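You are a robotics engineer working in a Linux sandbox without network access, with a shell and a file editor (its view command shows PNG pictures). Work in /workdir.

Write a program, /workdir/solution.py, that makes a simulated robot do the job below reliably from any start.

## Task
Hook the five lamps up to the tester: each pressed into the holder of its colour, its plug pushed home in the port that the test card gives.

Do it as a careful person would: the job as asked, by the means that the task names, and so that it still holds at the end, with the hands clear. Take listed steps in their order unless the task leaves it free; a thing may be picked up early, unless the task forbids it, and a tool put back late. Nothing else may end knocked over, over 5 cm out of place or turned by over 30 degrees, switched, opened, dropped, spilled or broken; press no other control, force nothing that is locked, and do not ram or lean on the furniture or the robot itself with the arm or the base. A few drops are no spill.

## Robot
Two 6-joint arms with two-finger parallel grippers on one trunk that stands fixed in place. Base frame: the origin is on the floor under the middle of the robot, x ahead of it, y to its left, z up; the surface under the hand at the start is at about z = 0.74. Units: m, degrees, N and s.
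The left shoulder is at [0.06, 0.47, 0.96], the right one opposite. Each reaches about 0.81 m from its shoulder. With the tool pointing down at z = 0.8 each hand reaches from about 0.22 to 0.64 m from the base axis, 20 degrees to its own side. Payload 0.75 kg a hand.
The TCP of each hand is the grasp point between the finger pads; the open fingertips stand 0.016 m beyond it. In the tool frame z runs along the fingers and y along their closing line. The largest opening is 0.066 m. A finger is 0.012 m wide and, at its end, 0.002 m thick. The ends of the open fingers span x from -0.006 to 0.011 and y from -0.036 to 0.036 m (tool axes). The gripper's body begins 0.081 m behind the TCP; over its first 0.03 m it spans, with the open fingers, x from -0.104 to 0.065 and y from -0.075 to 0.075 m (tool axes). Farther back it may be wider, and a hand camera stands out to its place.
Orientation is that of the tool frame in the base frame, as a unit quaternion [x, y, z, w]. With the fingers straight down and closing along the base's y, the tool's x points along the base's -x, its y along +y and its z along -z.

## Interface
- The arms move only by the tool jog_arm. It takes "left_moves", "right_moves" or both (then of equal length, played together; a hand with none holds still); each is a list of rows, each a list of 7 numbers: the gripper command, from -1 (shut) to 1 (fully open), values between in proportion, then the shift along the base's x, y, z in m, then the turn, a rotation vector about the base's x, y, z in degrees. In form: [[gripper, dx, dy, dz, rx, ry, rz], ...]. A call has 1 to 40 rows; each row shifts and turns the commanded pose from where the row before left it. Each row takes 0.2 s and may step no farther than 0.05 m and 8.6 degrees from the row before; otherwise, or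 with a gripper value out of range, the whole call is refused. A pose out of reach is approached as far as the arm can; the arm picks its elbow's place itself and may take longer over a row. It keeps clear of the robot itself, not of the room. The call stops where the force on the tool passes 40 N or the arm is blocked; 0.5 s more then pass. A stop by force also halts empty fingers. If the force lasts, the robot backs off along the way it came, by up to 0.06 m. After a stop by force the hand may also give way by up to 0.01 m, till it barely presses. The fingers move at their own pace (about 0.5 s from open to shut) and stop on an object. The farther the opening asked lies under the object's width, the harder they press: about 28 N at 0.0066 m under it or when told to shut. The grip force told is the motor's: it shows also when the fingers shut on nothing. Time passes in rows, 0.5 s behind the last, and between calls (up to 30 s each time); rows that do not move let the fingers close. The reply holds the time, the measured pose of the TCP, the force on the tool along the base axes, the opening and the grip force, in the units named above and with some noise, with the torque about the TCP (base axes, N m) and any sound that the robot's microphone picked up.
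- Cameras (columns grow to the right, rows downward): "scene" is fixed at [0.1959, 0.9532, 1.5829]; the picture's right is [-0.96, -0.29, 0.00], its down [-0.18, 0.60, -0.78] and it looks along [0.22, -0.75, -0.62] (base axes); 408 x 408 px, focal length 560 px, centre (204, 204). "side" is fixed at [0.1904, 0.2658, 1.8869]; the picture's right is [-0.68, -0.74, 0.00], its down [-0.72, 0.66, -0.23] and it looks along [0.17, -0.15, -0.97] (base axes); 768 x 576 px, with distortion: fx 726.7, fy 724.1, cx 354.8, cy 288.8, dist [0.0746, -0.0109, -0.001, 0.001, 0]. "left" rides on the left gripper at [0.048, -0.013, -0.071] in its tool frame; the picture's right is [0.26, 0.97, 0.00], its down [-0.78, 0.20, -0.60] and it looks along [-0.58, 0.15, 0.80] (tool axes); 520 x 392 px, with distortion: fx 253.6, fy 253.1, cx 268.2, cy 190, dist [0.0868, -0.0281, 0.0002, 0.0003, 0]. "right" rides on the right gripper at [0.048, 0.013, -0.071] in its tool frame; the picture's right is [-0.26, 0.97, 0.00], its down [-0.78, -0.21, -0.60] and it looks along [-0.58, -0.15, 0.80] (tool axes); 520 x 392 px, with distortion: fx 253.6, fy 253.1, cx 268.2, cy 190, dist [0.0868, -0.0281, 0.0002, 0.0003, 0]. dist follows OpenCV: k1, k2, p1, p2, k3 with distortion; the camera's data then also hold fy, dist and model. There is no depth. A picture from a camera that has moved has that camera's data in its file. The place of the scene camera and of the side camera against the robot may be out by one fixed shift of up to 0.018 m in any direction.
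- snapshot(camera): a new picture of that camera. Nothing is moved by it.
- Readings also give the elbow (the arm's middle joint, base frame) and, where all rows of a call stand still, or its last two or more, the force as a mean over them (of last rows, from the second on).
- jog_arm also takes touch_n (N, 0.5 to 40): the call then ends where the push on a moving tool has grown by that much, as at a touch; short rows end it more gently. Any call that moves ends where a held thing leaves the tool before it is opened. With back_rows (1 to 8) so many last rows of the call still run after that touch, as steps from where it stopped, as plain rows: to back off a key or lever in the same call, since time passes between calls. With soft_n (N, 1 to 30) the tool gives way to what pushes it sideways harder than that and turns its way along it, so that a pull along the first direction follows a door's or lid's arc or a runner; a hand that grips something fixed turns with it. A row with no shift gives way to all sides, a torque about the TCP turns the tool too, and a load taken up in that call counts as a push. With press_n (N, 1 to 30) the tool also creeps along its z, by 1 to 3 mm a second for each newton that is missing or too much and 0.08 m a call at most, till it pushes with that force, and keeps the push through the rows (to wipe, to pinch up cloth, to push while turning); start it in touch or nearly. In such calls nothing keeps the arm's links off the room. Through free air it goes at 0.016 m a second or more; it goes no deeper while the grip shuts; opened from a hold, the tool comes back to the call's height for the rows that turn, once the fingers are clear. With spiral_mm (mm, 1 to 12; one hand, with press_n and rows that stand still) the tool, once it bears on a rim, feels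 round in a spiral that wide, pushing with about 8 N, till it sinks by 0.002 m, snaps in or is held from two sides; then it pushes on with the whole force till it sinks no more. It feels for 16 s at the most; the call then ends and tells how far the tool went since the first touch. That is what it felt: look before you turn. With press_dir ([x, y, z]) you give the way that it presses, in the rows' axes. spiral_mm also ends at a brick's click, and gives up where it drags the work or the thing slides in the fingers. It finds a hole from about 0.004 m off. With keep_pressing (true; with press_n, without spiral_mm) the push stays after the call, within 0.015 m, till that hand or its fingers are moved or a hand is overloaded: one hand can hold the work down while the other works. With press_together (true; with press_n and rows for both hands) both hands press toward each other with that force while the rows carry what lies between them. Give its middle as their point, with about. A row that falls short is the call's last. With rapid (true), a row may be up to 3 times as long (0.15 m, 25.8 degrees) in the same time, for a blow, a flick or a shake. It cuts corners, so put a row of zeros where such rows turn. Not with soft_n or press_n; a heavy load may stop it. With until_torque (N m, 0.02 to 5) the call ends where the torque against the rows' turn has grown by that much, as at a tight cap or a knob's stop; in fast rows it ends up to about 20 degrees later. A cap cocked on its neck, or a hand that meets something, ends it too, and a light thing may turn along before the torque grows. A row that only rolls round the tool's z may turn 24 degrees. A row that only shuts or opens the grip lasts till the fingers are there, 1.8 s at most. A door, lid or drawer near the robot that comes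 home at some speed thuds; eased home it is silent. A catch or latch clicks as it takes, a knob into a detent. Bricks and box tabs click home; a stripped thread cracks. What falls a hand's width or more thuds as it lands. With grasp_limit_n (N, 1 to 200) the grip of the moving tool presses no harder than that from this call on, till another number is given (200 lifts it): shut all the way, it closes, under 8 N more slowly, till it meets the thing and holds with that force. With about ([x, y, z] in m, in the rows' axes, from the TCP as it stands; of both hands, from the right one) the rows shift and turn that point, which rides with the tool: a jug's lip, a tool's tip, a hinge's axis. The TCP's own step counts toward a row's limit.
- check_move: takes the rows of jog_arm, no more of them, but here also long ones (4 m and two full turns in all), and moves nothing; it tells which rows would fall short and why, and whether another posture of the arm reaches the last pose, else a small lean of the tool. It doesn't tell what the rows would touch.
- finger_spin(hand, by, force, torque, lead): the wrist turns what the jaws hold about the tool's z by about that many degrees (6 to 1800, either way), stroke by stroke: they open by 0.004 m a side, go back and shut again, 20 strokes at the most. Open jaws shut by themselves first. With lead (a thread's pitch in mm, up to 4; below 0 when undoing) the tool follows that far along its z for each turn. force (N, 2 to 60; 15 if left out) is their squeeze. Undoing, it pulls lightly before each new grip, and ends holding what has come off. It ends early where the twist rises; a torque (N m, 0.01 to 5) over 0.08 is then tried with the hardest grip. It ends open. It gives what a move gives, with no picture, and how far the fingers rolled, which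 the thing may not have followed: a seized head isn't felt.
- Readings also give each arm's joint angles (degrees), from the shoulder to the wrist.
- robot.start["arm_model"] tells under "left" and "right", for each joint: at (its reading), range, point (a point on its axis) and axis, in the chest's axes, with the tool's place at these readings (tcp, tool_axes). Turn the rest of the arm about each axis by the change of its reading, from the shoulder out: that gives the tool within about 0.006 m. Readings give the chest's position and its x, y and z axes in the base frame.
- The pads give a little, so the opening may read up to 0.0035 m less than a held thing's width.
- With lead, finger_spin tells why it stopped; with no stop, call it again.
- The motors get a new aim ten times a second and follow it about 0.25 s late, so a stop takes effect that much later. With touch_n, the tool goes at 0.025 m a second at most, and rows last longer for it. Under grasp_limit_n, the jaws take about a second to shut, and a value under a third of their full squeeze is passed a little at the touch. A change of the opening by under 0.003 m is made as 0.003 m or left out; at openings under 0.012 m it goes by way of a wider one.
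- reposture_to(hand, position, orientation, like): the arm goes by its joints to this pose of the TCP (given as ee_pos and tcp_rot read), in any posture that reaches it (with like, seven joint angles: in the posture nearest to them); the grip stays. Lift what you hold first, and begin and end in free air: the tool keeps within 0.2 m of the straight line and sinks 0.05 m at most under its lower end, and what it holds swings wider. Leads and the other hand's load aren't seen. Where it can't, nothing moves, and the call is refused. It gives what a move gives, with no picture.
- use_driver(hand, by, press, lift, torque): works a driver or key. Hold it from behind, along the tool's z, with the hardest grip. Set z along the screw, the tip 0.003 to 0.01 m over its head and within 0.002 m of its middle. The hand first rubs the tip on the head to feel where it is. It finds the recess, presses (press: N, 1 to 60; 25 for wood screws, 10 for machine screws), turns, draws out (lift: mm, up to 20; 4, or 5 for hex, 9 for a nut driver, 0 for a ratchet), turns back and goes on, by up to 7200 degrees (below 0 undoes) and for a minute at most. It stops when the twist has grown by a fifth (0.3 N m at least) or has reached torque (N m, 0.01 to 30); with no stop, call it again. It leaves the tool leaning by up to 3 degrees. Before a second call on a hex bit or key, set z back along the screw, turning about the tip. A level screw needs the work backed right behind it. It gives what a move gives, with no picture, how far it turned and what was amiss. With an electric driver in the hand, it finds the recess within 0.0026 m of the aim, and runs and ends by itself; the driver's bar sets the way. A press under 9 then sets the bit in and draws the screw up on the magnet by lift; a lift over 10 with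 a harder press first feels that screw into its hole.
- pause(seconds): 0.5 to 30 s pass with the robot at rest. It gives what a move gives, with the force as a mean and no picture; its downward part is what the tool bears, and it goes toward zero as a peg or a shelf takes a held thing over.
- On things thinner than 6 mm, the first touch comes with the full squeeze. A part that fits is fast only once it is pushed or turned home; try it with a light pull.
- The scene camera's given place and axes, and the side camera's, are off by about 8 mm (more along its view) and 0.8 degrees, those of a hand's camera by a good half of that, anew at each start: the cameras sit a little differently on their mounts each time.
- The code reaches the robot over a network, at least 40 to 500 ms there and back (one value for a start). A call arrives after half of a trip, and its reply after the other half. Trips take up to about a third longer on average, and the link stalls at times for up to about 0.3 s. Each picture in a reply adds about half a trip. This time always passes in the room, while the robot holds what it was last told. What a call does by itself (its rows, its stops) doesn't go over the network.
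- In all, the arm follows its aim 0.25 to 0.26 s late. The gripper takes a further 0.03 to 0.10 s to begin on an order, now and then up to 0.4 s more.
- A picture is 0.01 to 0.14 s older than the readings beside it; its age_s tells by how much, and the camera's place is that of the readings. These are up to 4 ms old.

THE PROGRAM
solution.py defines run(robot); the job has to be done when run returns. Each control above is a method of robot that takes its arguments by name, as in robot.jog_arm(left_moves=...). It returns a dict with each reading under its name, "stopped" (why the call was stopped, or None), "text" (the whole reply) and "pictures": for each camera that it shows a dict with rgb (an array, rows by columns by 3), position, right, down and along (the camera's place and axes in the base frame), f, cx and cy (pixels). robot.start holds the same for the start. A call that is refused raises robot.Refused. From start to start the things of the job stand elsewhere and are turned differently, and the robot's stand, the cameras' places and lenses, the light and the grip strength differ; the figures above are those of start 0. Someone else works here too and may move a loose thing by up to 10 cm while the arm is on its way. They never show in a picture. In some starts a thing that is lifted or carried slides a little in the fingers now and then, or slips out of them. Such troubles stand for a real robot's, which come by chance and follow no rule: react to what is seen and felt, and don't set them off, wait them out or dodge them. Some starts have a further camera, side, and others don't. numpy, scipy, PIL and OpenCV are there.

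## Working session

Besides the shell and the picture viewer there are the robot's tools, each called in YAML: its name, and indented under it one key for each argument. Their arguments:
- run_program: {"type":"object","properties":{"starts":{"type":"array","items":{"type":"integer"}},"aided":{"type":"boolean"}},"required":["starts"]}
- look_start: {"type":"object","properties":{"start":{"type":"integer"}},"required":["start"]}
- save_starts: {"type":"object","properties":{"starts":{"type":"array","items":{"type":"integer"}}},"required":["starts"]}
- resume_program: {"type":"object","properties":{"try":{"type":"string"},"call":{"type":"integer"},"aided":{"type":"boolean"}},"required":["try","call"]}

Start 0 reads:
time: 0.0
left_ee_pos: [0.2675, 0.7667, 1.0081]
left_tcp_rot: [-0.002, 1.0, -0.011, -0.009]
left_ft_force: [0.4, 0.0, 0.5]
left_torque: [-0.01, -0.03, -0.01]
left_opening: 0.066
left_grasp_force: 0.1
left_joint angles: [-55.0, 2.4, 0.0, 97.2, -0.1, 82.1, -54.8]
left_elbow: [0.1009, 0.529, 1.257]
right_ee_pos: [0.3422, -0.0795, 0.9685]
right_tcp_rot: [-0.003, 1.0, -0.009, -0.007]
right_ft_force: [-0.4, -0.2, 0.1]
right_torque: [-0.01, -0.03, 0.0]
right_opening: 0.066
right_grasp_force: 0.0
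right_joint angles: [54.1, 26.7, 0.0, 69.6, 0.1, 85.0, 53.8]
right_elbow: [0.1699, -0.318, 1.201]
chest position: [-0.0, 0.0001, 0.96]
chest axes: [[1.0, 0.0, 0.0], [0.0, 1.0, 0.0], [0.0, 0.0, 1.0]]
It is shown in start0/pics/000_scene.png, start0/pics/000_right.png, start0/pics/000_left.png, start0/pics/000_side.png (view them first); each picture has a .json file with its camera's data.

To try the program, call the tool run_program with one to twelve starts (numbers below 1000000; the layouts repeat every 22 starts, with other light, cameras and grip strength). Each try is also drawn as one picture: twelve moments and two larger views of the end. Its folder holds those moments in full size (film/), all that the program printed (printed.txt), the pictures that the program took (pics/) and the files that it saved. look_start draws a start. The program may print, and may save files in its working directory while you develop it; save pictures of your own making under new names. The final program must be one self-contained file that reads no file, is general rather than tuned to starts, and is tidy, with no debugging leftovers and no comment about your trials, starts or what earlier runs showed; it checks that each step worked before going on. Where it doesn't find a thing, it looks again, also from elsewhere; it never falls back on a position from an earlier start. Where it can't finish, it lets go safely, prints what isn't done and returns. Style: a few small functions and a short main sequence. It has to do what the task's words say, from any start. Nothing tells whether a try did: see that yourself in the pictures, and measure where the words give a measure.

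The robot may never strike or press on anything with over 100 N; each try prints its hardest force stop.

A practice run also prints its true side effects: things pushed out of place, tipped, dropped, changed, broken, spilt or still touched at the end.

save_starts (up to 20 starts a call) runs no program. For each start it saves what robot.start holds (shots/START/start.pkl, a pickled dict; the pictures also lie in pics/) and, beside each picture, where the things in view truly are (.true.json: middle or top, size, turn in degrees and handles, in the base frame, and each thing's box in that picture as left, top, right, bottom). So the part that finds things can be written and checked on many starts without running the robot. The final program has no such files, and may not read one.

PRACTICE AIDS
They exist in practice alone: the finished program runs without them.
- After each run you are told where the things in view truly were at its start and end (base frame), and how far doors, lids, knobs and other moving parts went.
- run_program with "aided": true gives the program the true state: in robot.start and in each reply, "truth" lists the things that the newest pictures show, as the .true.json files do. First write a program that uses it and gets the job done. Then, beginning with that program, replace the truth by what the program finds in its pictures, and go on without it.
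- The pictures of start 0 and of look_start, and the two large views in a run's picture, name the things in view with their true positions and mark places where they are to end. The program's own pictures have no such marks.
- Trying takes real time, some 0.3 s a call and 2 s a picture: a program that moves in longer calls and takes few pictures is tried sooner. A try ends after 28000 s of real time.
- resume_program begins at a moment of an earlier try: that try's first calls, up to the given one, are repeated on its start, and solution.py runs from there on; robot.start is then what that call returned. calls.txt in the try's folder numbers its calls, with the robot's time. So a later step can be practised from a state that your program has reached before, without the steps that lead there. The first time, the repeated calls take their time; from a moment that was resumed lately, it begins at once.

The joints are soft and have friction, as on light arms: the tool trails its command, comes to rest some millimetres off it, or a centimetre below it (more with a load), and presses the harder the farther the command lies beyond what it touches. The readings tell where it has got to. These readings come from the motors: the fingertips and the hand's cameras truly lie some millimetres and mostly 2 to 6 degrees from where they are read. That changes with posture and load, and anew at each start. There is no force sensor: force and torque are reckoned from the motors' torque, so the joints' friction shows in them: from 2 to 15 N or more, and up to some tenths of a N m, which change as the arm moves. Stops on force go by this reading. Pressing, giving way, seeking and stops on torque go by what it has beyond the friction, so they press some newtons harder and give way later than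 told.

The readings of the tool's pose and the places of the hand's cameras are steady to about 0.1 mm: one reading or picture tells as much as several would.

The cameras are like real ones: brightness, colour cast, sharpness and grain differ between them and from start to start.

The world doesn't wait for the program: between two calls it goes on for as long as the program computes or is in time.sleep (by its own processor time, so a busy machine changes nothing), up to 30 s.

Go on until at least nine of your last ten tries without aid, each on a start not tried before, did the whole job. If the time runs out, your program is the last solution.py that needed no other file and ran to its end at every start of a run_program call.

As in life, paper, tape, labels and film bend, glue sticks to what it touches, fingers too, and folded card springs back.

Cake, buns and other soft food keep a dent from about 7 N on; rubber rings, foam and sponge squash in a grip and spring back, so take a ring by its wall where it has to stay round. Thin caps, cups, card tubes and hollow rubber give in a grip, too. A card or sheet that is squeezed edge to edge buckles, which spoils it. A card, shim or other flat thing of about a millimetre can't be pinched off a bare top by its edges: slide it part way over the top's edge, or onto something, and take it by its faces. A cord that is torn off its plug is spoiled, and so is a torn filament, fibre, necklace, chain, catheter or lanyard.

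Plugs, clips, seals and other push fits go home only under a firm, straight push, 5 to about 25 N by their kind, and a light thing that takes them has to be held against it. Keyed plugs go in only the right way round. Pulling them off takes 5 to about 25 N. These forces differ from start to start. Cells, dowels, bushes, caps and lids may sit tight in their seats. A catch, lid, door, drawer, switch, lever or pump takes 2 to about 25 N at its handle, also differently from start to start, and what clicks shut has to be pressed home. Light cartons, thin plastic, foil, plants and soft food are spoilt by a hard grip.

```bash
cd /workdir; ls -laR . | head -50; cat start0/pics/*.json | head -150; nproc; free -g; python3 -c "import cv2, scipy, numpy; print(cv2.__version__, scipy.__version__, numpy.__version__)"
```

```text
.:
total 16
drwxr-xr-x  4 agent agent 4096 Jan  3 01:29 .
drwxr-xr-x 22 root  root  4096 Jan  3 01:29 ..
drwxr-xr-x  2 agent agent 4096 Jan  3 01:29 pics
drwxr-xr-x  3 agent agent 4096 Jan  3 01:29 start0

./pics:
total 8
drwxr-xr-x 2 agent agent 4096 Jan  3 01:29 .
drwxr-xr-x 4 agent agent 4096 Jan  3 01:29 ..

./start0:
total 12
drwxr-xr-x 3 agent agent 4096 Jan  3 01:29 .
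drwxr-xr-x 4 agent agent 4096 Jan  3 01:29 ..
drwxr-xr-x 2 agent agent 4096 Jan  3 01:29 pics

./start0/pics:
total 1504
drwxr-xr-x 2 agent agent   4096 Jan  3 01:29 .
drwxr-xr-x 3 agent agent   4096 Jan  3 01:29 ..
-rw-r--r-- 1 agent agent    276 Jan  1  1970 000_left.json
-rw-r--r-- 1 agent agent 246938 Jan  1  1970 000_left.png
-rw-r--r-- 1 agent agent    277 Jan  1  1970 000_right.json
-rw-r--r-- 1 agent agent 265841 Jan  1  1970 000_right.png
-rw-r--r-- 1 agent agent    197 Jan  1  1970 000_scene.json
-rw-r--r-- 1 agent agent 282325 Jan  1  1970 000_scene.png
-rw-r--r-- 1 agent agent    275 Jan  1  1970 000_side.json
-rw-r--r-- 1 agent agent 715177 Jan  1  1970 000_side.png
{"position": [0.2211, 0.755, 1.0791], "right": [-0.2584, 0.9659, -0.0161], "down": [0.7853, 0.2197, 0.5788], "along": [0.5627, 0.1369, -0.8152], "f": 253.6, "cx": 268.2, "cy": 190.0, "fy": 253.1, "dist": [0.0868, -0.0281, 0.0002, 0.0003, 0], "model": "radial", "age_s": 0.044}{"position": [0.2944, -0.0666, 1.0401], "right": [0.2515, 0.9677, -0.0195], "down": [0.7844, -0.192, 0.5898], "along": [0.5669, -0.1636, -0.8074], "f": 253.6, "cx": 268.2, "cy": 190.0, "fy": 253.1, "dist": [0.0868, -0.0281, 0.0002, 0.0003, 0], "model": "radial", "age_s": 0.03}{"position": [0.1959, 0.9532, 1.5829], "right": [-0.9584, -0.2853, 0.0], "down": [-0.1774, 0.5962, -0.783], "along": [0.2234, -0.7505, -0.622], "f": 560.5, "cx": 204.0, "cy": 204.0, "age_s": 0.022}{"position": [0.1904, 0.2658, 1.8869], "right": [-0.676, -0.7369, 0.0], "down": [-0.7173, 0.6581, -0.2289], "along": [0.1687, -0.1548, -0.9734], "f": 726.7, "cx": 354.8, "cy": 288.8, "fy": 724.1, "dist": [0.0746, -0.0109, -0.001, 0.001, 0], "model": "radial", "age_s": 0.013}2
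               total        used        free      shared  buff/cache   available
Mem:               3           0           3           0           0           3
Swap:              0           0           0
4.12.0 1.16.1 2.3.5
```

View /workdir/start0/pics/000_scene.png

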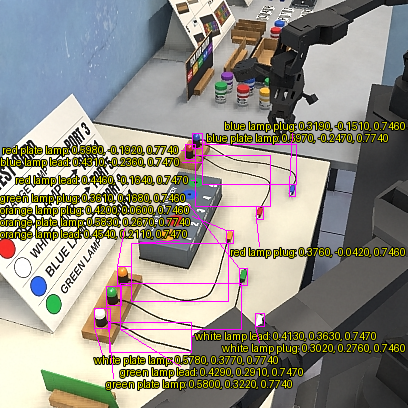

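View /workdir/start0/pics/000_right.png

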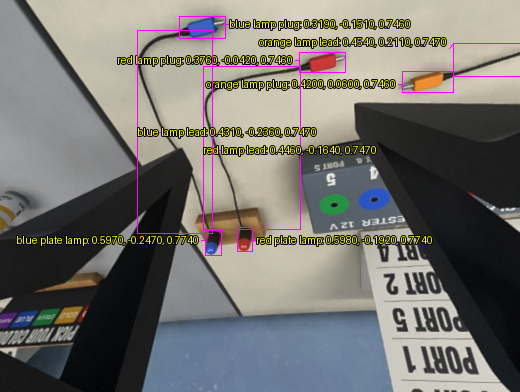

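View /workdir/start0/pics/000_left.png

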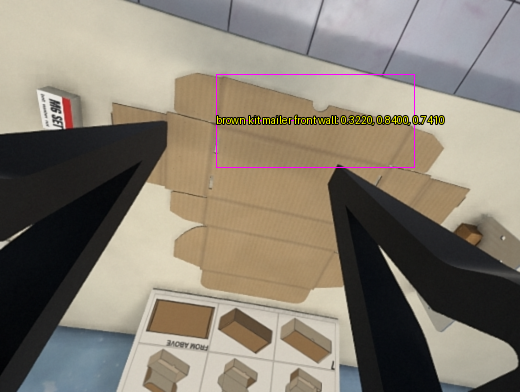

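View /workdir/start0/pics/000_side.png

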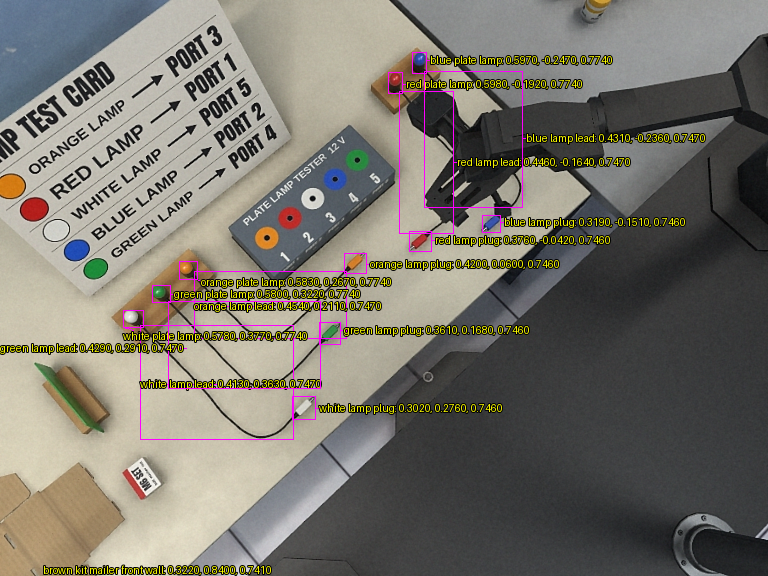

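save_starts:
  starts: [0,1,2,3,4,5,6,7,8,9,10,11,12,13,14,15,16,17,18,19]

```text
shots/0: start.pkl, pics/000_scene.true.json, pics/000_right.true.json, pics/000_left.true.json, pics/000_side.true.json
shots/1: start.pkl, pics/000_scene.true.json, pics/000_right.true.json, pics/000_left.true.json, pics/000_side.true.json
shots/2: start.pkl, pics/000_scene.true.json, pics/000_right.true.json, pics/000_left.true.json, pics/000_side.true.json
shots/3: start.pkl, pics/000_scene.true.json, pics/000_right.true.json, pics/000_left.true.json, pics/000_side.true.json
shots/4: start.pkl, pics/000_scene.true.json, pics/000_right.true.json, pics/000_left.true.json, pics/000_side.true.json
shots/5: start.pkl, pics/000_scene.true.json, pics/000_right.true.json, pics/000_left.true.json, pics/000_side.true.json
shots/6: start.pkl, pics/000_scene.true.json, pics/000_right.true.json, pics/000_left.true.json, pics/000_side.true.json
shots/7: start.pkl, pics/000_scene.true.json, pics/000_right.true.json, pics/000_left.true.json, pics/000_side.true.json
shots/8: start.pkl, pics/000_scene.true.json, pics/000_right.true.json, pics/000_left.true.json, pics/000_side.true.json
shots/9: start.pkl, pics/000_scene.true.json, pics/000_right.true.json, pics/000_left.true.json, pics/000_side.true.json
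shots/10: start.pkl, pics/000_scene.true.json, pics/000_right.true.json, pics/000_left.true.json, pics/000_side.true.json
shots/11: start.pkl, pics/000_scene.true.json, pics/000_right.true.json, pics/000_left.true.json, pics/000_side.true.json
shots/12: start.pkl, pics/000_scene.true.json, pics/000_right.true.json, pics/000_left.true.json, pics/000_side.true.json
shots/13: start.pkl, pics/000_scene.true.json, pics/000_right.true.json, pics/000_left.true.json, pics/000_side.true.json
shots/14: start.pkl, pics/000_scene.true.json, pics/000_right.true.json, pics/000_left.true.json, pics/000_side.true.json
shots/15: start.pkl, pics/000_scene.true.json, pics/000_right.true.json, pics/000_left.true.json, pics/000_side.true.json
shots/16: start.pkl, pics/000_scene.true.json, pics/000_right.true.json, pics/000_left.true.json, pics/000_side.true.json
shots/17: start.pkl, pics/000_scene.true.json, pics/000_right.true.json, pics/000_left.true.json, pics/000_side.true.json
shots/18: start.pkl, pics/000_scene.true.json, pics/000_right.true.json, pics/000_left.true.json, pics/000_side.true.json
shots/19: start.pkl, pics/000_scene.true.json, pics/000_right.true.json, pics/000_left.true.json, pics/000_side.true.json
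```

save_starts:
  starts: [20,21,22,23,24,25,26,27,28,29,30,31,32,33,34,35,36,37,38,39]

```text
shots/20: start.pkl, pics/000_scene.true.json, pics/000_right.true.json, pics/000_left.true.json, pics/000_side.true.json
shots/21: start.pkl, pics/000_scene.true.json, pics/000_right.true.json, pics/000_left.true.json, pics/000_side.true.json
shots/22: start.pkl, pics/000_scene.true.json, pics/000_right.true.json, pics/000_left.true.json, pics/000_side.true.json
shots/23: start.pkl, pics/000_scene.true.json, pics/000_right.true.json, pics/000_left.true.json, pics/000_side.true.json
shots/24: start.pkl, pics/000_scene.true.json, pics/000_right.true.json, pics/000_left.true.json, pics/000_side.true.json
shots/25: start.pkl, pics/000_scene.true.json, pics/000_right.true.json, pics/000_left.true.json, pics/000_side.true.json
shots/26: start.pkl, pics/000_scene.true.json, pics/000_right.true.json, pics/000_left.true.json, pics/000_side.true.json
shots/27: start.pkl, pics/000_scene.true.json, pics/000_right.true.json, pics/000_left.true.json, pics/000_side.true.json
shots/28: start.pkl, pics/000_scene.true.json, pics/000_right.true.json, pics/000_left.true.json, pics/000_side.true.json
shots/29: start.pkl, pics/000_scene.true.json, pics/000_right.true.json, pics/000_left.true.json, pics/000_side.true.json
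shots/30: start.pkl, pics/000_scene.true.json, pics/000_right.true.json, pics/000_left.true.json, pics/000_side.true.json
shots/31: start.pkl, pics/000_scene.true.json, pics/000_right.true.json, pics/000_left.true.json, pics/000_side.true.json
shots/32: start.pkl, pics/000_scene.true.json, pics/000_right.true.json, pics/000_left.true.json, pics/000_side.true.json
shots/33: start.pkl, pics/000_scene.true.json, pics/000_right.true.json, pics/000_left.true.json, pics/000_side.true.json
shots/34: start.pkl, pics/000_scene.true.json, pics/000_right.true.json, pics/000_left.true.json, pics/000_side.true.json
shots/35: start.pkl, pics/000_scene.true.json, pics/000_right.true.json, pics/000_left.true.json, pics/000_side.true.json
shots/36: start.pkl, pics/000_scene.true.json, pics/000_right.true.json, pics/000_left.true.json, pics/000_side.true.json
shots/37: start.pkl, pics/000_scene.true.json, pics/000_right.true.json, pics/000_left.true.json, pics/000_side.true.json
shots/38: start.pkl, pics/000_scene.true.json, pics/000_right.true.json, pics/000_left.true.json, pics/000_side.true.json
shots/39: start.pkl, pics/000_scene.true.json, pics/000_right.true.json, pics/000_left.true.json, pics/000_side.true.json
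```

```bash
cd /workdir; ls shots/0 shots/0/pics; cat shots/0/pics/000_side.true.json; echo; python3 -c "
import pickle
d=pickle.load(open('shots/0/start.pkl','rb'))
for k,v in d.items():
    if k=='pictures':
        for c,p in v.items(): print(c,{a:(b.shape if a=='rgb' else b) for a,b in p.items()})
    else: print(k,v)
"
```

```text
shots/0:
pics
start.pkl

shots/0/pics:
000_left.json
000_left.png
000_left.true.json
000_right.json
000_right.png
000_right.true.json
000_scene.json
000_scene.png
000_scene.true.json
000_side.json
000_side.png
000_side.true.json
{"time_s": 0.0, "things": [{"name": "orange lamp lead", "centre": [0.454, 0.211, 0.747], "corners": [[0.42, 0.081, 0.746], [0.42, 0.081, 0.746], [0.568, 0.267, 0.77], [0.462, 0.262, 0.742]], "top_z": 0.771, "box": [194, 271, 346, 338]}, {"name": "orange plate lamp", "centre": [0.583, 0.267, 0.774], "size": [0.021, 0.021, 0.052], "yaw": -88.0, "tilt": 0, "foot_top_z": [0.748, 0.8], "box": [179, 261, 197, 279]}, {"name": "orange lamp plug", "centre": [0.42, 0.06, 0.746], "size": [0.012, 0.012, 0.046], "yaw": -89.0, "tilt": 90, "foot_top_z": [0.74, 0.752], "box": [344, 253, 366, 273]}, {"name": "red lamp lead", "centre": [0.446, -0.164, 0.747], "corners": [[0.376, -0.162, 0.742], [0.583, -0.191, 0.77], [0.583, -0.191, 0.77], [0.375, -0.063, 0.746]], "top_z": 0.771, "box": [399, 91, 453, 233]}, {"name": "red plate lamp", "centre": [0.598, -0.192, 0.774], "size": [0.021, 0.021, 0.052], "yaw": -91.0, "tilt": 0, "foot_top_z": [0.748, 0.8], "box": [388, 72, 402, 93]}, {"name": "red lamp plug", "centre": [0.376, -0.042, 0.746], "size": [0.012, 0.012, 0.046], "yaw": -98.0, "tilt": 90, "foot_top_z": [0.74, 0.752], "box": [409, 231, 431, 251]}, {"name": "white lamp lead", "centre": [0.413, 0.363, 0.747], "corners": [[0.307,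 0.345, 0.742], [0.301, 0.296, 0.746], [0.563, 0.376, 0.77], [0.563, 0.376, 0.77]], "top_z": 0.771, "box": [140, 325, 293, 439]}, {"name": "white plate lamp", "centre": [0.578, 0.377, 0.774], "size": [0.021, 0.021, 0.052], "yaw": -88.0, "tilt": 0, "foot_top_z": [0.748, 0.8], "box": [123, 310, 143, 327]}, {"name": "white lamp plug", "centre": [0.302, 0.276, 0.746], "size": [0.012, 0.012, 0.046], "yaw": 64.0, "tilt": 90, "foot_top_z": [0.74, 0.752], "box": [292, 396, 315, 419]}, {"name": "blue lamp lead", "centre": [0.431, -0.236, 0.747], "corners": [[0.326, -0.223, 0.742], [0.582, -0.246, 0.77], [0.582, -0.246, 0.77], [0.318, -0.171, 0.746]], "top_z": 0.771, "box": [424, 71, 522, 207]}, {"name": "blue plate lamp", "centre": [0.597, -0.247, 0.774], "size": [0.021, 0.021, 0.052], "yaw": -91.0, "tilt": 0, "foot_top_z": [0.748, 0.8], "box": [412, 52, 426, 73]}, {"name": "blue lamp plug", "centre": [0.319, -0.151, 0.746], "size": [0.012, 0.012, 0.046], "yaw": 122.0, "tilt": 90, "foot_top_z": [0.74, 0.752], "box": [482, 215, 500, 232]}, {"name": "green lamp lead", "centre": [0.429, 0.291, 0.747], "corners": [[0.358, 0.28, 0.742], [0.36, 0.188, 0.746], [0.565, 0.321, 0.77], [0.565, 0.321, 0.77]], "top_z": 0.771, "box": [168, 301, 320, 388]}, {"name": "green plate lamp", "centre": [0.58, 0.322, 0.774], "size": [0.021, 0.021, 0.052], "yaw": -88.0, "tilt": 0, "foot_top_z": [0.748, 0.8], "box": [152, 285, 170, 302]}, {"name": "green lamp plug", "centre": [0.361, 0.168, 0.746], "size": [0.012, 0.012, 0.046], "yaw": -80.0, "tilt": 90, "foot_top_z": [0.74, 0.752], "box": [319, 322, 340, 344]}, {"name": "brown kit mailer front wall", "centre": [0.322, 0.84, 0.741], "moves": "turns", "axis": [0.0, 1.0, 0.0], "pivot": [0.354, 0.84, 0.741], "now": 0.0, "shut_open": [90.0, 0.0], "box": [43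, 590, 57, 598]}]}
stopped None
text time: 0.0
left_ee_pos: [0.2675, 0.7667, 1.0081]
left_tcp_rot: [-0.002, 1.0, -0.011, -0.009]
left_ft_force: [0.4, 0.0, 0.5]
left_torque: [-0.01, -0.03, -0.01]
left_opening: 0.066
left_grasp_force: 0.1
left_joint angles: [-55.0, 2.4, 0.0, 97.2, -0.1, 82.1, -54.8]
left_elbow: [0.1009, 0.529, 1.257]
right_ee_pos: [0.3422, -0.0795, 0.9685]
right_tcp_rot: [-0.003, 1.0, -0.009, -0.007]
right_ft_force: [-0.4, -0.2, 0.1]
right_torque: [-0.01, -0.03, 0.0]
right_opening: 0.066
right_grasp_force: 0.0
right_joint angles: [54.1, 26.7, 0.0, 69.6, 0.1, 85.0, 53.8]
right_elbow: [0.1699, -0.318, 1.201]
chest position: [-0.0, 0.0001, 0.96]
chest axes: [[1.0, 0.0, 0.0], [0.0, 1.0, 0.0], [0.0, 0.0, 1.0]]
time 0.0
left_ee_pos [0.2675, 0.7667, 1.0081]
left_tcp_rot [-0.002, 1.0, -0.011, -0.009]
left_ft_force [0.4, 0.0, 0.5]
left_torque [-0.01, -0.03, -0.01]
left_opening 0.066
left_grasp_force 0.1
left_joint angles [-55.0, 2.4, 0.0, 97.2, -0.1, 82.1, -54.8]
left_elbow [0.1009, 0.529, 1.257]
right_ee_pos [0.3422, -0.0795, 0.9685]
right_tcp_rot [-0.003, 1.0, -0.009, -0.007]
right_ft_force [-0.4, -0.2, 0.1]
right_torque [-0.01, -0.03, 0.0]
right_opening 0.066
right_grasp_force 0.0
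right_joint angles [54.1, 26.7, 0.0, 69.6, 0.1, 85.0, 53.8]
right_elbow [0.1699, -0.318, 1.201]
chest position [-0.0, 0.0001, 0.96]
chest axes [[1.0, 0.0, 0.0], [0.0, 1.0, 0.0], [0.0, 0.0, 1.0]]
scene {'position': array([0.1959, 0.9532, 1.5829]), 'right': array([-0.9584, -0.2853,  0.    ]), 'down': array([-0.1774,  0.5962, -0.783 ]), 'along': array([ 0.2234, -0.7505, -0.622 ]), 'f': 560.5, 'cx': 204.0, 'cy': 204.0, 'age_s': 0.022, 'rgb': (408, 408, 3)}
right {'position': array([ 0.2944, -0.0666,  1.0401]), 'right': array([ 0.2515,  0.9677, -0.0195]), 'down': array([ 0.7844, -0.192 ,  0.5898]), 'along': array([ 0.5669, -0.1636, -0.8074]), 'f': 253.6, 'cx': 268.2, 'cy': 190.0, 'fy': 253.1, 'dist': array([ 0.0868, -0.0281,  0.0002,  0.0003,  0.    ]), 'model': 'radial', 'age_s': 0.03, 'rgb': (392, 520, 3)}
left {'position': array([0.2211, 0.755 , 1.0791]), 'right': array([-0.2584,  0.9659, -0.0161]), 'down': array([0.7853, 0.2197, 0.5788]), 'along': array([ 0.5627,  0.1369, -0.8152]), 'f': 253.6, 'cx': 268.2, 'cy': 190.0, 'fy': 253.1, 'dist': array([ 0.0868, -0.0281,  0.0002,  0.0003,  0.    ]), 'model': 'radial', 'age_s': 0.044, 'rgb': (392, 520, 3)}
side {'position': array([0.1904, 0.2658, 1.8869]), 'right': array([-0.676 , -0.7369,  0.    ]), 'down': array([-0.7173,  0.6581, -0.2289]), 'along': array([ 0.1687, -0.1548, -0.9734]), 'f': 726.7, 'cx': 354.8, 'cy': 288.8, 'fy': 724.1, 'dist': array([ 0.0746, -0.0109, -0.001 ,  0.001 ,  0.    ]), 'model': 'radial', 'age_s': 0.013, 'rgb': (576, 768, 3)}
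arm_model {'left': {'at': [-54.97, 2.36, 0.0, 97.15, -0.13, 82.13, -54.83], 'range': [[-175.0, 175.0], [-104.0, 70.0], [0.0, 0.0], [2.0, 178.0], [-175.0, 175.0], [-105.0, 126.0], [-175.0, 175.0]], 'point': [[0.06, 0.47, -0.0481], [0.06, 0.47, 0.0], [0.06, 0.47, 0.0], [0.1012, 0.5288, 0.2973], [0.2145, 0.6904, 0.2643], [0.2711, 0.7711, 0.2477], [0.2692, 0.7688, 0.143]], 'axis': [[0.0, 0.0, -1.0], [-0.8189, 0.574, 0.0], [0.0, 0.0, 0.0], [-0.8189, 0.574, 0.0], [-0.5661, -0.8076, 0.1652], [-0.8187, 0.5743, 0.0022], [0.0182, 0.0222, 0.9996]], 'slides': [False, False, False, False, False, False, False], 'tcp': [0.2675, 0.7667, 0.0481], 'tool_axes': [[-0.9998, -0.0027, 0.0175], [-0.0031, 0.9998, -0.0222], [-0.0174, -0.0222, -0.9996]]}, 'right': {'at': [54.14, 26.69, 0.0, 69.63, 0.06, 84.96, 53.78], 'range': [[-175.0, 175.0], [-104.0, 70.0], [0.0, 0.0], [2.0, 178.0], [-175.0, 175.0], [-105.0, 126.0], [-175.0, 175.0]], 'point': [[0.06, -0.47, -0.048], [0.06, -0.47, 0.0], [0.06, -0.47, 0.0], [0.1701, -0.3177, 0.2413], [0.2866, -0.1566, 0.2193], [0.3448, -0.076, 0.2083], [0.3433, -0.0779, 0.1035]], 'axis': [[0.0, 0.0, 1.0], [-0.8105, 0.5858, 0.0], [0.0, 0.0, 0.0], [-0.8105, 0.5858, 0.0], [0.5822, 0.8055, -0.1101], [-0.8104, 0.5859, 0.001], [-0.014, -0.0175, -0.9997]], 'slides': [False, False, False, False, False, False, False], 'tcp': [0.3421, -0.0795, 0.0086], 'tool_axes': [[-0.9999, -0.0052, 0.0133], [-0.0055, 0.9998, -0.0175], [-0.0132, -0.0175, -0.9998]]}}
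```

```bash
cd /workdir; mkdir -p w; cat > w/mont.py <<'E'
import sys, cv2, numpy as np
def mont(ims, cols, out, labels=None):
    h=max(i.shape[0] for i in ims); w=max(i.shape[1] for i in ims)
    rows=(len(ims)+cols-1)//cols
    M=np.zeros((rows*h,cols*w,3),np.uint8)
    for k,i in enumerate(ims):
        i=i.copy()
        if labels: cv2.putText(i,str(labels[k]),(3,16),0,0.55,(0,255,255),2)
        M[k//cols*h:k//cols*h+i.shape[0],k%cols*w:k%cols*w+i.shape[1]]=i
    cv2.imwrite(out,M)
if __name__=='__main__':
    out=sys.argv[1]; cols=int(sys.argv[2]); sc=float(sys.argv[3])
    fs=sys.argv[4:]
    ims=[cv2.resize(cv2.imread(f),None,fx=sc,fy=sc,interpolation=cv2.INTER_AREA if sc<1 else cv2.INTER_CUBIC) for f in fs]
    mont(ims,cols,out,[f.split('/')[-1][:-4] if 'shots' not in f else f.split('/')[1] for f in fs])
E
python3 w/mont.py w/m1.png 4 1 $(for i in 0 1 2 3 4 5 6 7 8 9 10 11; do echo shots/$i/pics/000_scene.png; done)
python3 w/mont.py w/m2.png 3 0.8 $(for i in 0 1 2 3 4 5 6 7 8 ; do echo shots/$i/pics/000_side.png; done)
```

```text
(no output)
```

View /workdir/w/m1.png

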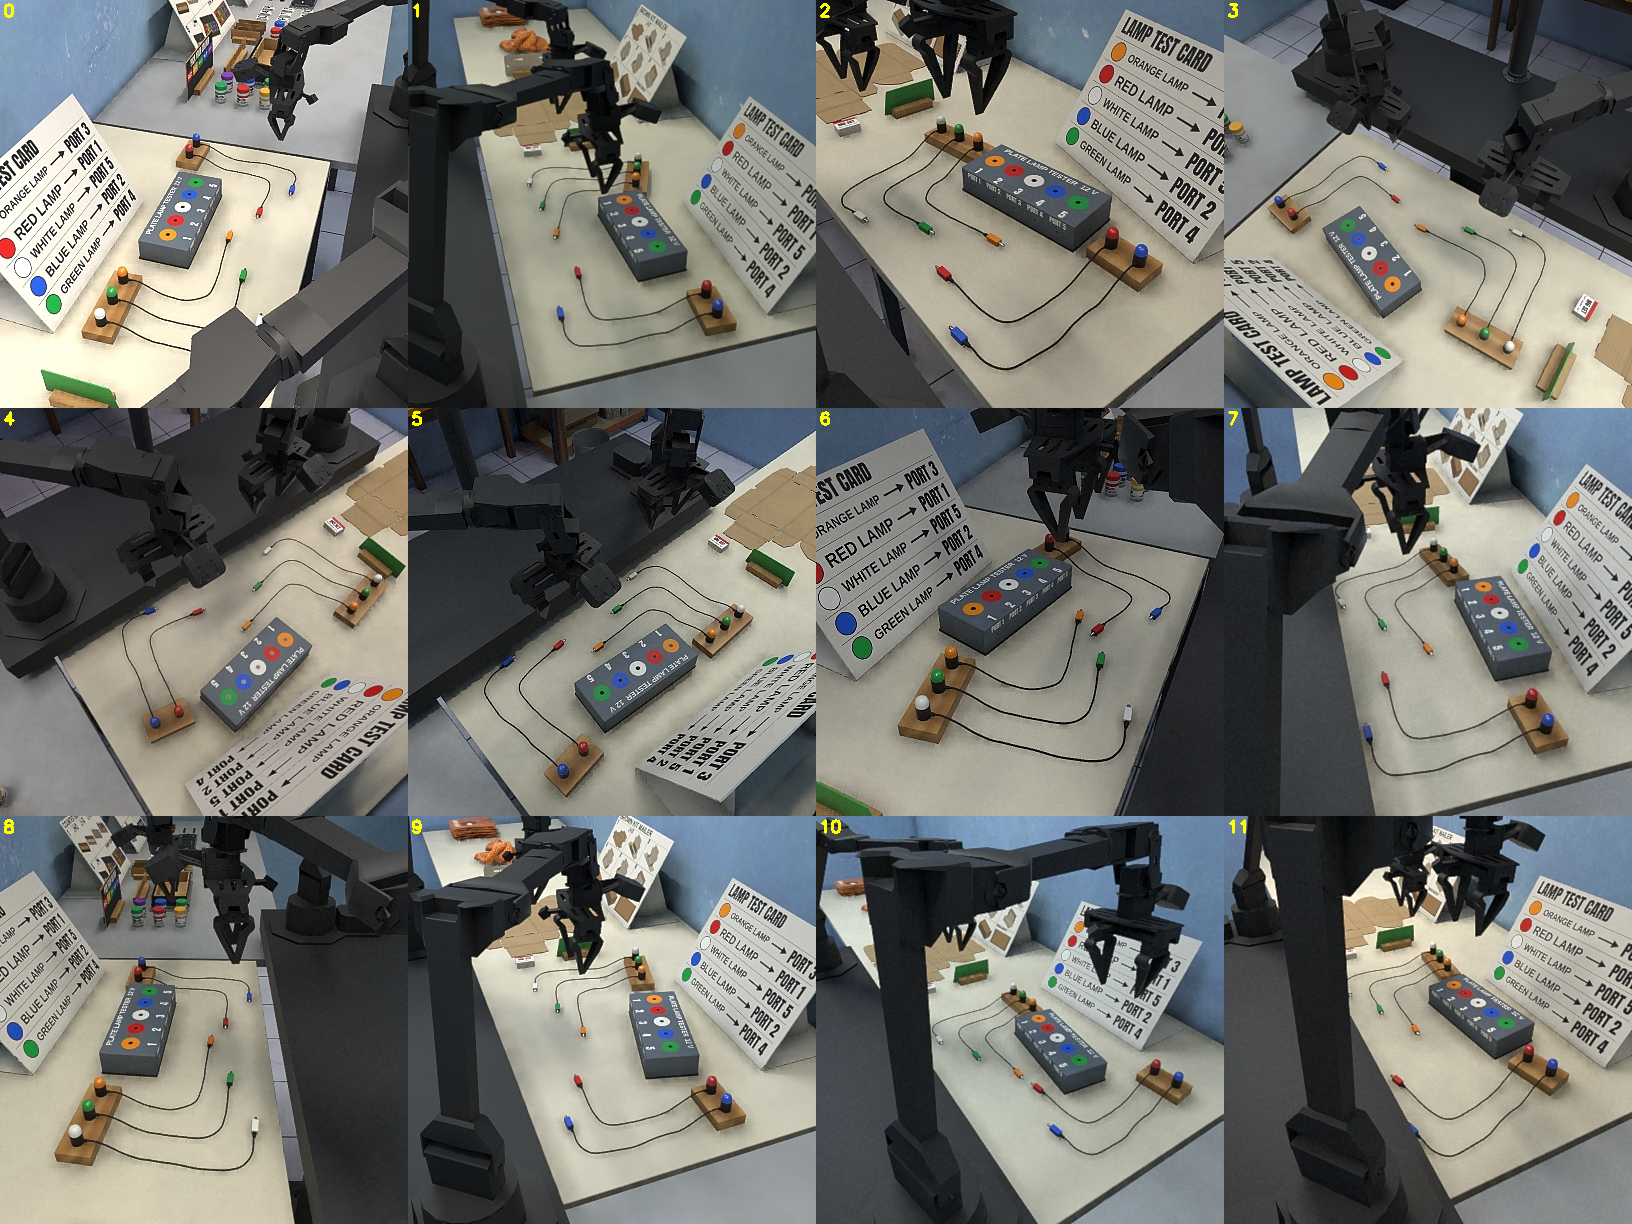

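View /workdir/w/m2.png

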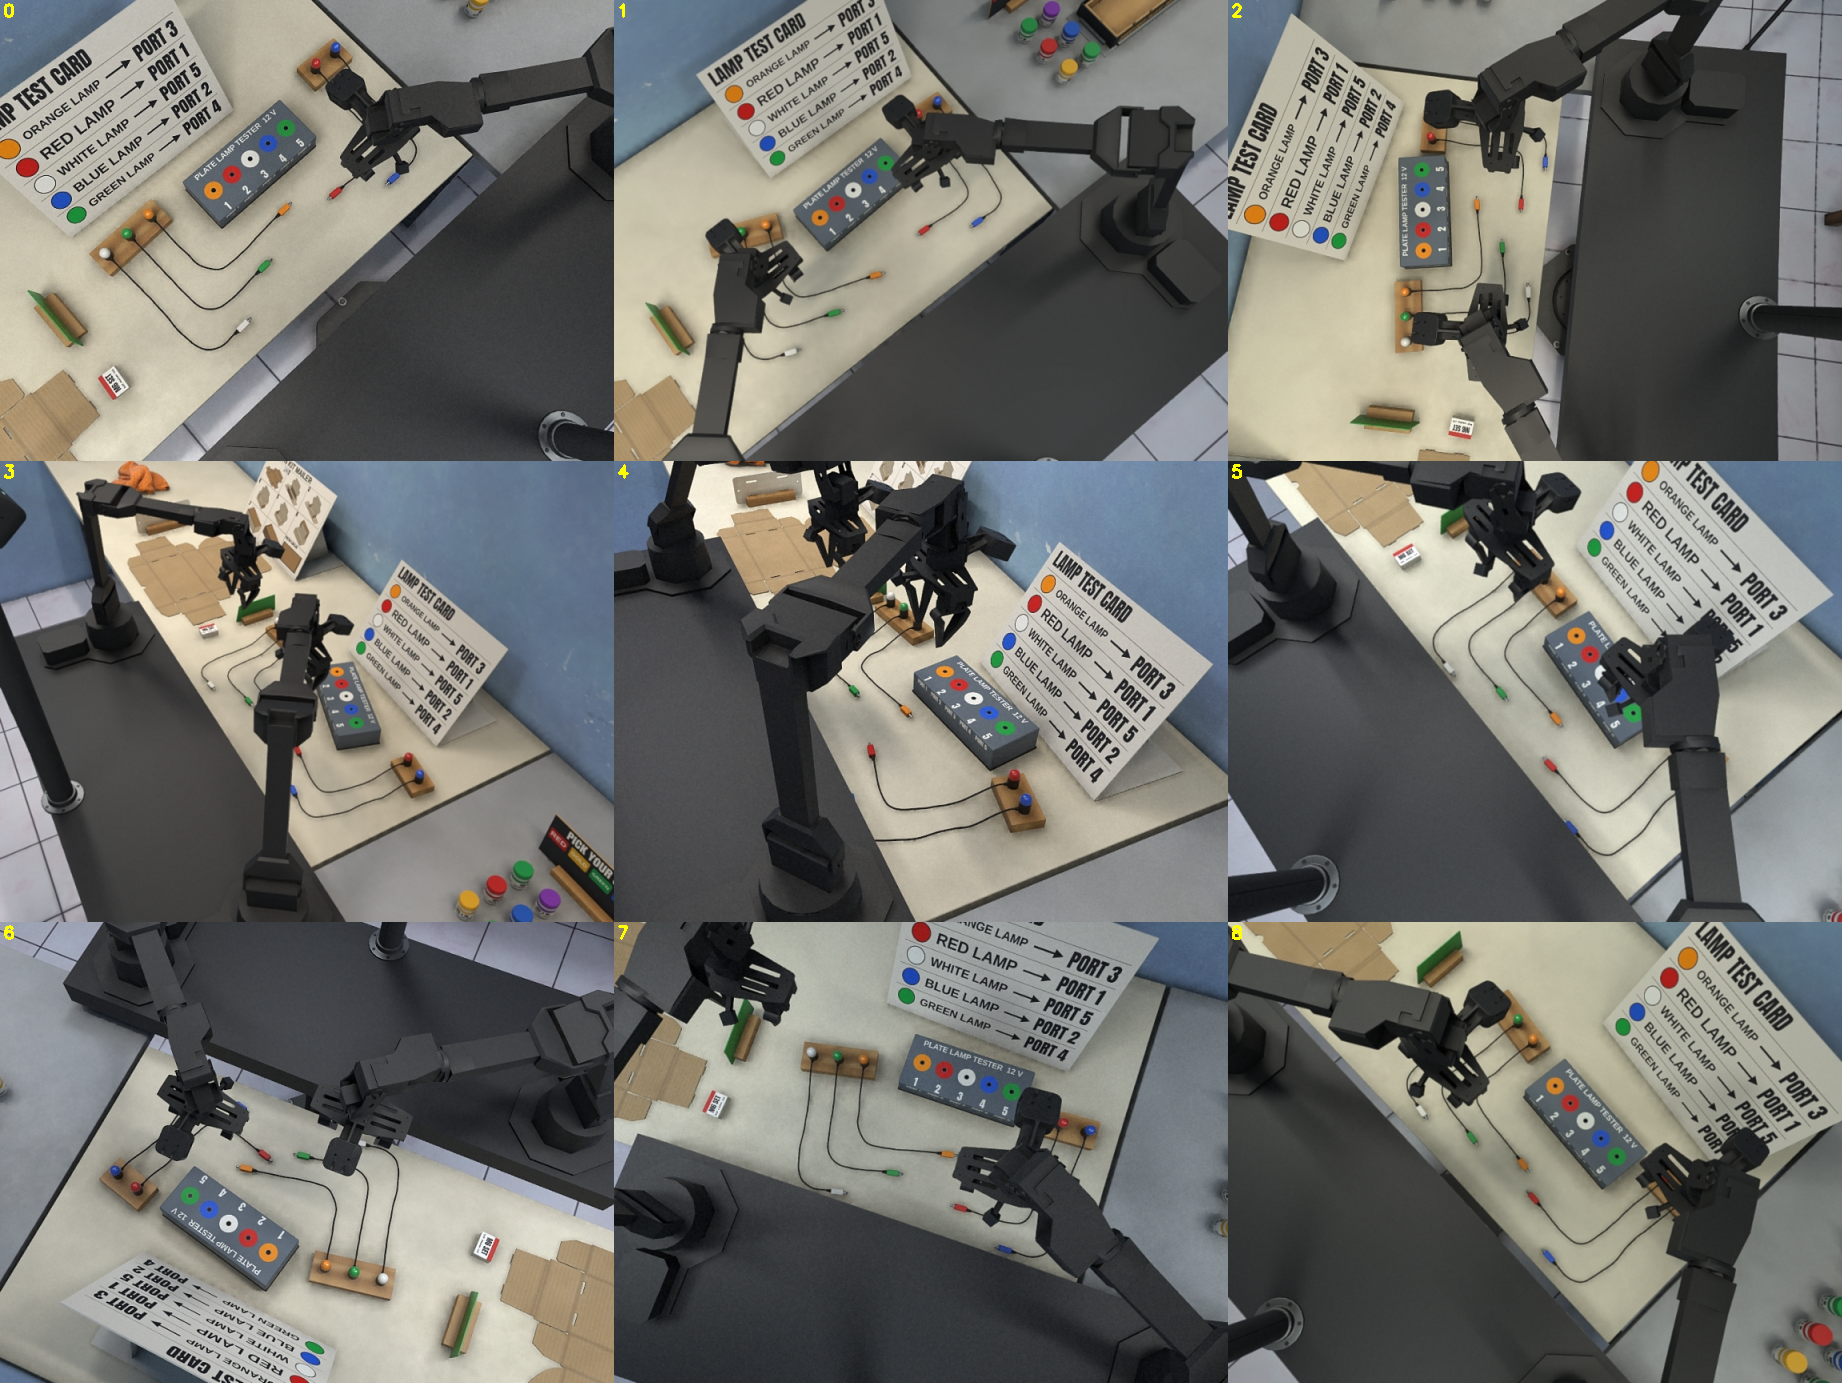

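```bash
cd /workdir; cat > w/tr.py <<'E'
import json,glob,pickle,numpy as np
def truth(s):
    T={}
    for f in glob.glob(f'shots/{s}/pics/*.true.json'):
        for t in json.load(open(f))['things']: T[t['name']]=t
    return T
if __name__=='__main__':
  names=set()
  for s in range(24):
    T=truth(s); names|=set(T)
    d=pickle.load(open(f'shots/{s}/start.pkl','rb'))
    o=f'{s:2d} '
    for c in ['white','green','orange','red','blue']:
        l=T.get(c+' plate lamp'); p=T.get(c+' lamp plug')
        o+=c[0]+' '+(f"{l['centre'][0]:.3f},{l['centre'][1]:.3f},{l['yaw']:.0f}" if l else '-')+' | '+(f"{p['centre'][0]:.3f},{p['centre'][1]:.3f},{p['yaw']:.0f} " if p else '- ')
    print(o, l and l['centre'][2], np.round(d['left_ee_pos'],2), np.round(d['right_ee_pos'],2), d['chest position'][2], 'side' in d['pictures'])
  print(names)
E
python3 w/tr.py; python3 w/mont.py w/m1.png 5 0.85 $(for i in 12 13 14 15 16 17 18 19 20 21 22 23 24 25 26; do echo shots/$i/pics/000_scene.png; done); python3 w/mont.py w/m2.png 3 1.2 $(for i in 1 2 3 4 5 6 ; do echo shots/$i/pics/000_right.png; done)
```

```text
 0 w 0.578,0.377,-88 | 0.302,0.276,64 g 0.580,0.322,-88 | 0.361,0.168,-80 o 0.583,0.267,-88 | 0.420,0.060,-89 r 0.598,-0.192,-91 | 0.376,-0.042,-98 b 0.597,-0.247,-91 | 0.319,-0.151,122  0.774 [0.27 0.77 1.01] [ 0.34 -0.08  0.97] 0.96 True
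 1 w 0.594,0.232,-112 | 0.300,0.252,41 g 0.573,0.181,-112 | 0.310,0.129,-104 o 0.553,0.130,-112 | 0.321,0.006,-113 r 0.553,-0.299,-93 | 0.335,-0.144,-99 b 0.551,-0.354,-93 | 0.275,-0.251,120  0.774 [0.37 0.18 0.99] [ 0.38 -0.18  0.99] 0.96 True
 2 w 0.531,0.152,-79 | 0.273,0.010,73 g 0.541,0.098,-79 | 0.348,-0.088,-71 o 0.552,0.043,-79 | 0.423,-0.186,-81 r 0.551,-0.329,-86 | 0.316,-0.201,-93 b 0.555,-0.384,-86 | 0.269,-0.315,127  0.774 [0.34 0.09 0.97] [ 0.35 -0.23  1.06] 0.9601 True
 3 w 0.518,0.367,-85 | 0.246,0.254,67 g 0.522,0.313,-85 | 0.310,0.149,-78 o 0.527,0.258,-85 | 0.374,0.044,-87 r 0.542,-0.242,-98 | 0.339,-0.068,-105 b 0.535,-0.297,-98 | 0.270,-0.169,115  0.774 [0.34 0.24 1.02] [ 0.34 -0.08  1.  ] 0.96 True
 4 w 0.492,0.248,-80 | 0.231,0.110,72 g 0.501,0.193,-80 | 0.305,0.011,-72 o 0.511,0.139,-80 | 0.378,-0.088,-82 r 0.461,-0.352,-102 | 0.271,-0.163,-109 b 0.450,-0.406,-102 | 0.195,-0.259,111  0.774 [0.29 0.02 1.04] [ 0.33 -0.25  1.08] 0.9599 True
 5 w 0.482,0.284,-91 | 0.200,0.200,61 g 0.481,0.229,-91 | 0.252,0.089,-84 o 0.479,0.174,-91 | 0.305,-0.023,-93 r 0.472,-0.214,-85 | 0.235,-0.089,-92 b 0.477,-0.269,-85 | 0.190,-0.203,128  0.774 [0.32 0.15 1.04] [ 0.33 -0.12  1.03] 0.9599 True
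 6 w 0.484,0.254,-79 | 0.226,0.113,73 g 0.495,0.200,-79 | 0.301,0.015,-72 o 0.505,0.146,-79 | 0.375,-0.083,-81 r 0.512,-0.260,-105 | 0.332,-0.061,-112 b 0.498,-0.313,-105 | 0.251,-0.153,108  0.774 [0.34 0.11 1.04] [ 0.39 -0.14  0.97] 0.9599 True
 7 w 0.450,0.358,-79 | 0.192,0.215,73 g 0.460,0.304,-79 | 0.267,0.118,-71 o 0.471,0.250,-79 | 0.342,0.020,-80 r 0.473,-0.179,-88 | 0.243,-0.041,-95 b 0.475,-0.234,-88 | 0.192,-0.152,125  0.774 [0.4  0.36 1.1 ] [ 0.28 -0.05  1.06] 0.96 True
 8 w 0.530,0.202,-98 | 0.240,0.150,55 g 0.522,0.147,-98 | 0.280,0.033,-90 o 0.515,0.093,-98 | 0.320,-0.083,-99 r 0.505,-0.306,-92 | 0.286,-0.151,-99 b 0.502,-0.361,-92 | 0.226,-0.258,121  0.774 [0.28 0.06 1.05] [ 0.41 -0.29  1.  ] 0.9598 True
 9 w 0.621,0.295,-104 | 0.327,0.276,48 g 0.607,0.241,-104 | 0.353,0.156,-97 o 0.593,0.188,-104 | 0.379,0.036,-106 r 0.537,-0.276,-90 | 0.312,-0.132,-97 b 0.538,-0.331,-90 | 0.257,-0.242,123  0.774 [0.32 0.16 1.04] [ 0.32 -0.15  1.04] 0.9601 True
10 w 0.545,0.126,-91 | 0.263,0.040,61 g 0.544,0.071,-91 | 0.316,-0.071,-83 o 0.543,0.016,-91 | 0.369,-0.182,-92 r 0.623,-0.360,-82 | 0.380,-0.248,-89 b 0.631,-0.414,-82 | 0.341,-0.364,131  0.774 [0.35 0.06 0.99] [ 0.42 -0.39  1.06] 0.9601 True
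11 w 0.514,0.232,-94 | 0.228,0.162,58 g 0.510,0.177,-94 | 0.275,0.048,-87 o 0.506,0.122,-94 | 0.322,-0.066,-96 r 0.479,-0.280,-74 | 0.222,-0.202,-81 b 0.494,-0.332,-74 | 0.200,-0.323,139  0.774 [0.4  0.13 0.97] [ 0.36 -0.22  1.07] 0.96 True
12 w 0.608,0.169,-106 | 0.314,0.159,46 g 0.593,0.116,-106 | 0.337,0.038,-98 o 0.578,0.063,-106 | 0.359,-0.083,-108 r 0.647,-0.369,-104 | 0.463,-0.175,-111 b 0.634,-0.423,-104 | 0.384,-0.268,109  0.774 [0.37 0.65 1.03] [ 0.39 -0.34  1.05] 0.9601 True
13 w 0.511,0.272,-92 | 0.228,0.192,60 g 0.509,0.218,-92 | 0.279,0.080,-84 o 0.507,0.163,-92 | 0.330,-0.032,-93 r 0.536,-0.236,-76 | 0.282,-0.151,-83 b 0.550,-0.290,-76 | 0.256,-0.271,137  0.774 [0.37 0.19 1.01] [ 0.33 -0.13  1.02] 0.96 True
14 w 0.531,0.407,-86 | 0.259,0.295,67 g 0.535,0.353,-86 | 0.322,0.190,-78 o 0.539,0.298,-86 | 0.385,0.084,-87 r 0.612,-0.146,-68 | 0.349,-0.095,-75 b 0.632,-0.197,-68 | 0.339,-0.218,145  0.774 [0.36 0.32 1.02] [ 0.29 -0.02  1.06] 0.96 True
15 w 0.523,0.403,-81 | 0.261,0.269,72 g 0.532,0.349,-81 | 0.333,0.169,-73 o 0.541,0.295,-81 | 0.405,0.069,-82 r 0.558,-0.253,-97 | 0.352,-0.081,-104 b 0.552,-0.307,-97 | 0.285,-0.184,116  0.774 [0.34 0.25 1.1 ] [ 0.34 -0.1   1.03] 0.9602 True
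16 w 0.511,0.327,-92 | 0.228,0.245,61 g 0.509,0.272,-92 | 0.280,0.133,-84 o 0.508,0.217,-92 | 0.331,0.022,-93 r 0.477,-0.166,-86 | 0.243,-0.035,-93 b 0.481,-0.221,-86 | 0.195,-0.149,127  0.774 [0.41 0.28 1.05] [ 0.33 -0.12  1.03] 0.96 True
17 w 0.461,0.409,-82 | 0.196,0.282,70 g 0.469,0.354,-82 | 0.265,0.180,-75 o 0.476,0.300,-82 | 0.334,0.078,-84 r 0.477,-0.169,-96 | 0.269,0.001,-103 b 0.470,-0.224,-96 | 0.202,-0.102,117  0.774 [0.41 0.35 1.01] [ 0.35 -0.02  0.97] 0.9599 True
18 w 0.505,0.351,-75 | 0.259,0.190,77 g 0.519,0.298,-75 | 0.340,0.098,-67 o 0.534,0.245,-75 | 0.422,0.006,-76 r 0.585,-0.306,-105 | 0.406,-0.106,-112 b 0.570,-0.359,-105 | 0.324,-0.197,108  0.774 [0.32 0.14 1.03] [ 0.27 -0.11  1.08] 0.96 True
19 w 0.526,0.264,-97 | 0.238,0.206,56 g 0.520,0.209,-97 | 0.280,0.091,-89 o 0.514,0.155,-97 | 0.322,-0.025,-98 r 0.536,-0.272,-90 | 0.311,-0.126,-97 b 0.536,-0.327,-90 | 0.256,-0.236,123  0.774 [0.27 0.11 1.07] [ 0.39 -0.15  0.97] 0.96 True
20 w 0.464,0.225,-75 | 0.216,0.066,77 g 0.478,0.171,-75 | 0.297,-0.026,-68 o 0.492,0.118,-75 | 0.378,-0.119,-77 r 0.524,-0.392,-104 | 0.340,-0.197,-111 b 0.511,-0.446,-104 | 0.261,-0.291,109  0.774 [0.35 0.05 0.97] [ 0.39 -0.35  1.04] 0.9602 True
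21 w 0.514,0.326,-104 | 0.220,0.307,48 g 0.500,0.273,-104 | 0.246,0.187,-97 o 0.487,0.220,-104 | 0.273,0.067,-106 r 0.522,-0.228,-97 | 0.318,-0.054,-104 b 0.515,-0.282,-97 | 0.249,-0.156,116  0.774 [0.35 0.23 1.07] [ 0.28 -0.07  1.06] 0.9599 True
22 w 0.578,0.377,-88 | 0.302,0.276,64 g 0.580,0.322,-88 | 0.361,0.168,-80 o 0.583,0.267,-88 | 0.420,0.060,-89 r 0.598,-0.192,-91 | 0.376,-0.042,-98 b 0.597,-0.247,-91 | 0.319,-0.151,122  0.774 [0.35 0.24 1.08] [ 0.28 -0.07  1.06] 0.9601 True
23 w 0.594,0.232,-112 | 0.300,0.252,41 g 0.573,0.181,-112 | 0.310,0.129,-104 o 0.553,0.130,-112 | 0.321,0.006,-113 r 0.553,-0.299,-93 | 0.335,-0.144,-99 b 0.551,-0.354,-93 | 0.275,-0.251,120  0.774 [0.33 0.11 1.  ] [ 0.32 -0.15  1.06] 0.9602 True
{'lamp rack', 'brown kit mailer', 'brown kit mailer front wall', 'white plate lamp', 'red lamp lead', 'white lamp plug', 'green lamp plug', 'red lamp plug', 'orange lamp lead', 'green plate lamp', 'orange plate lamp', 'red plate lamp', 'blue lamp lead', 'blue plate lamp', 'green lamp lead', 'orange lamp plug', 'white lamp lead', 'lamp tester', 'blue lamp plug'}
```

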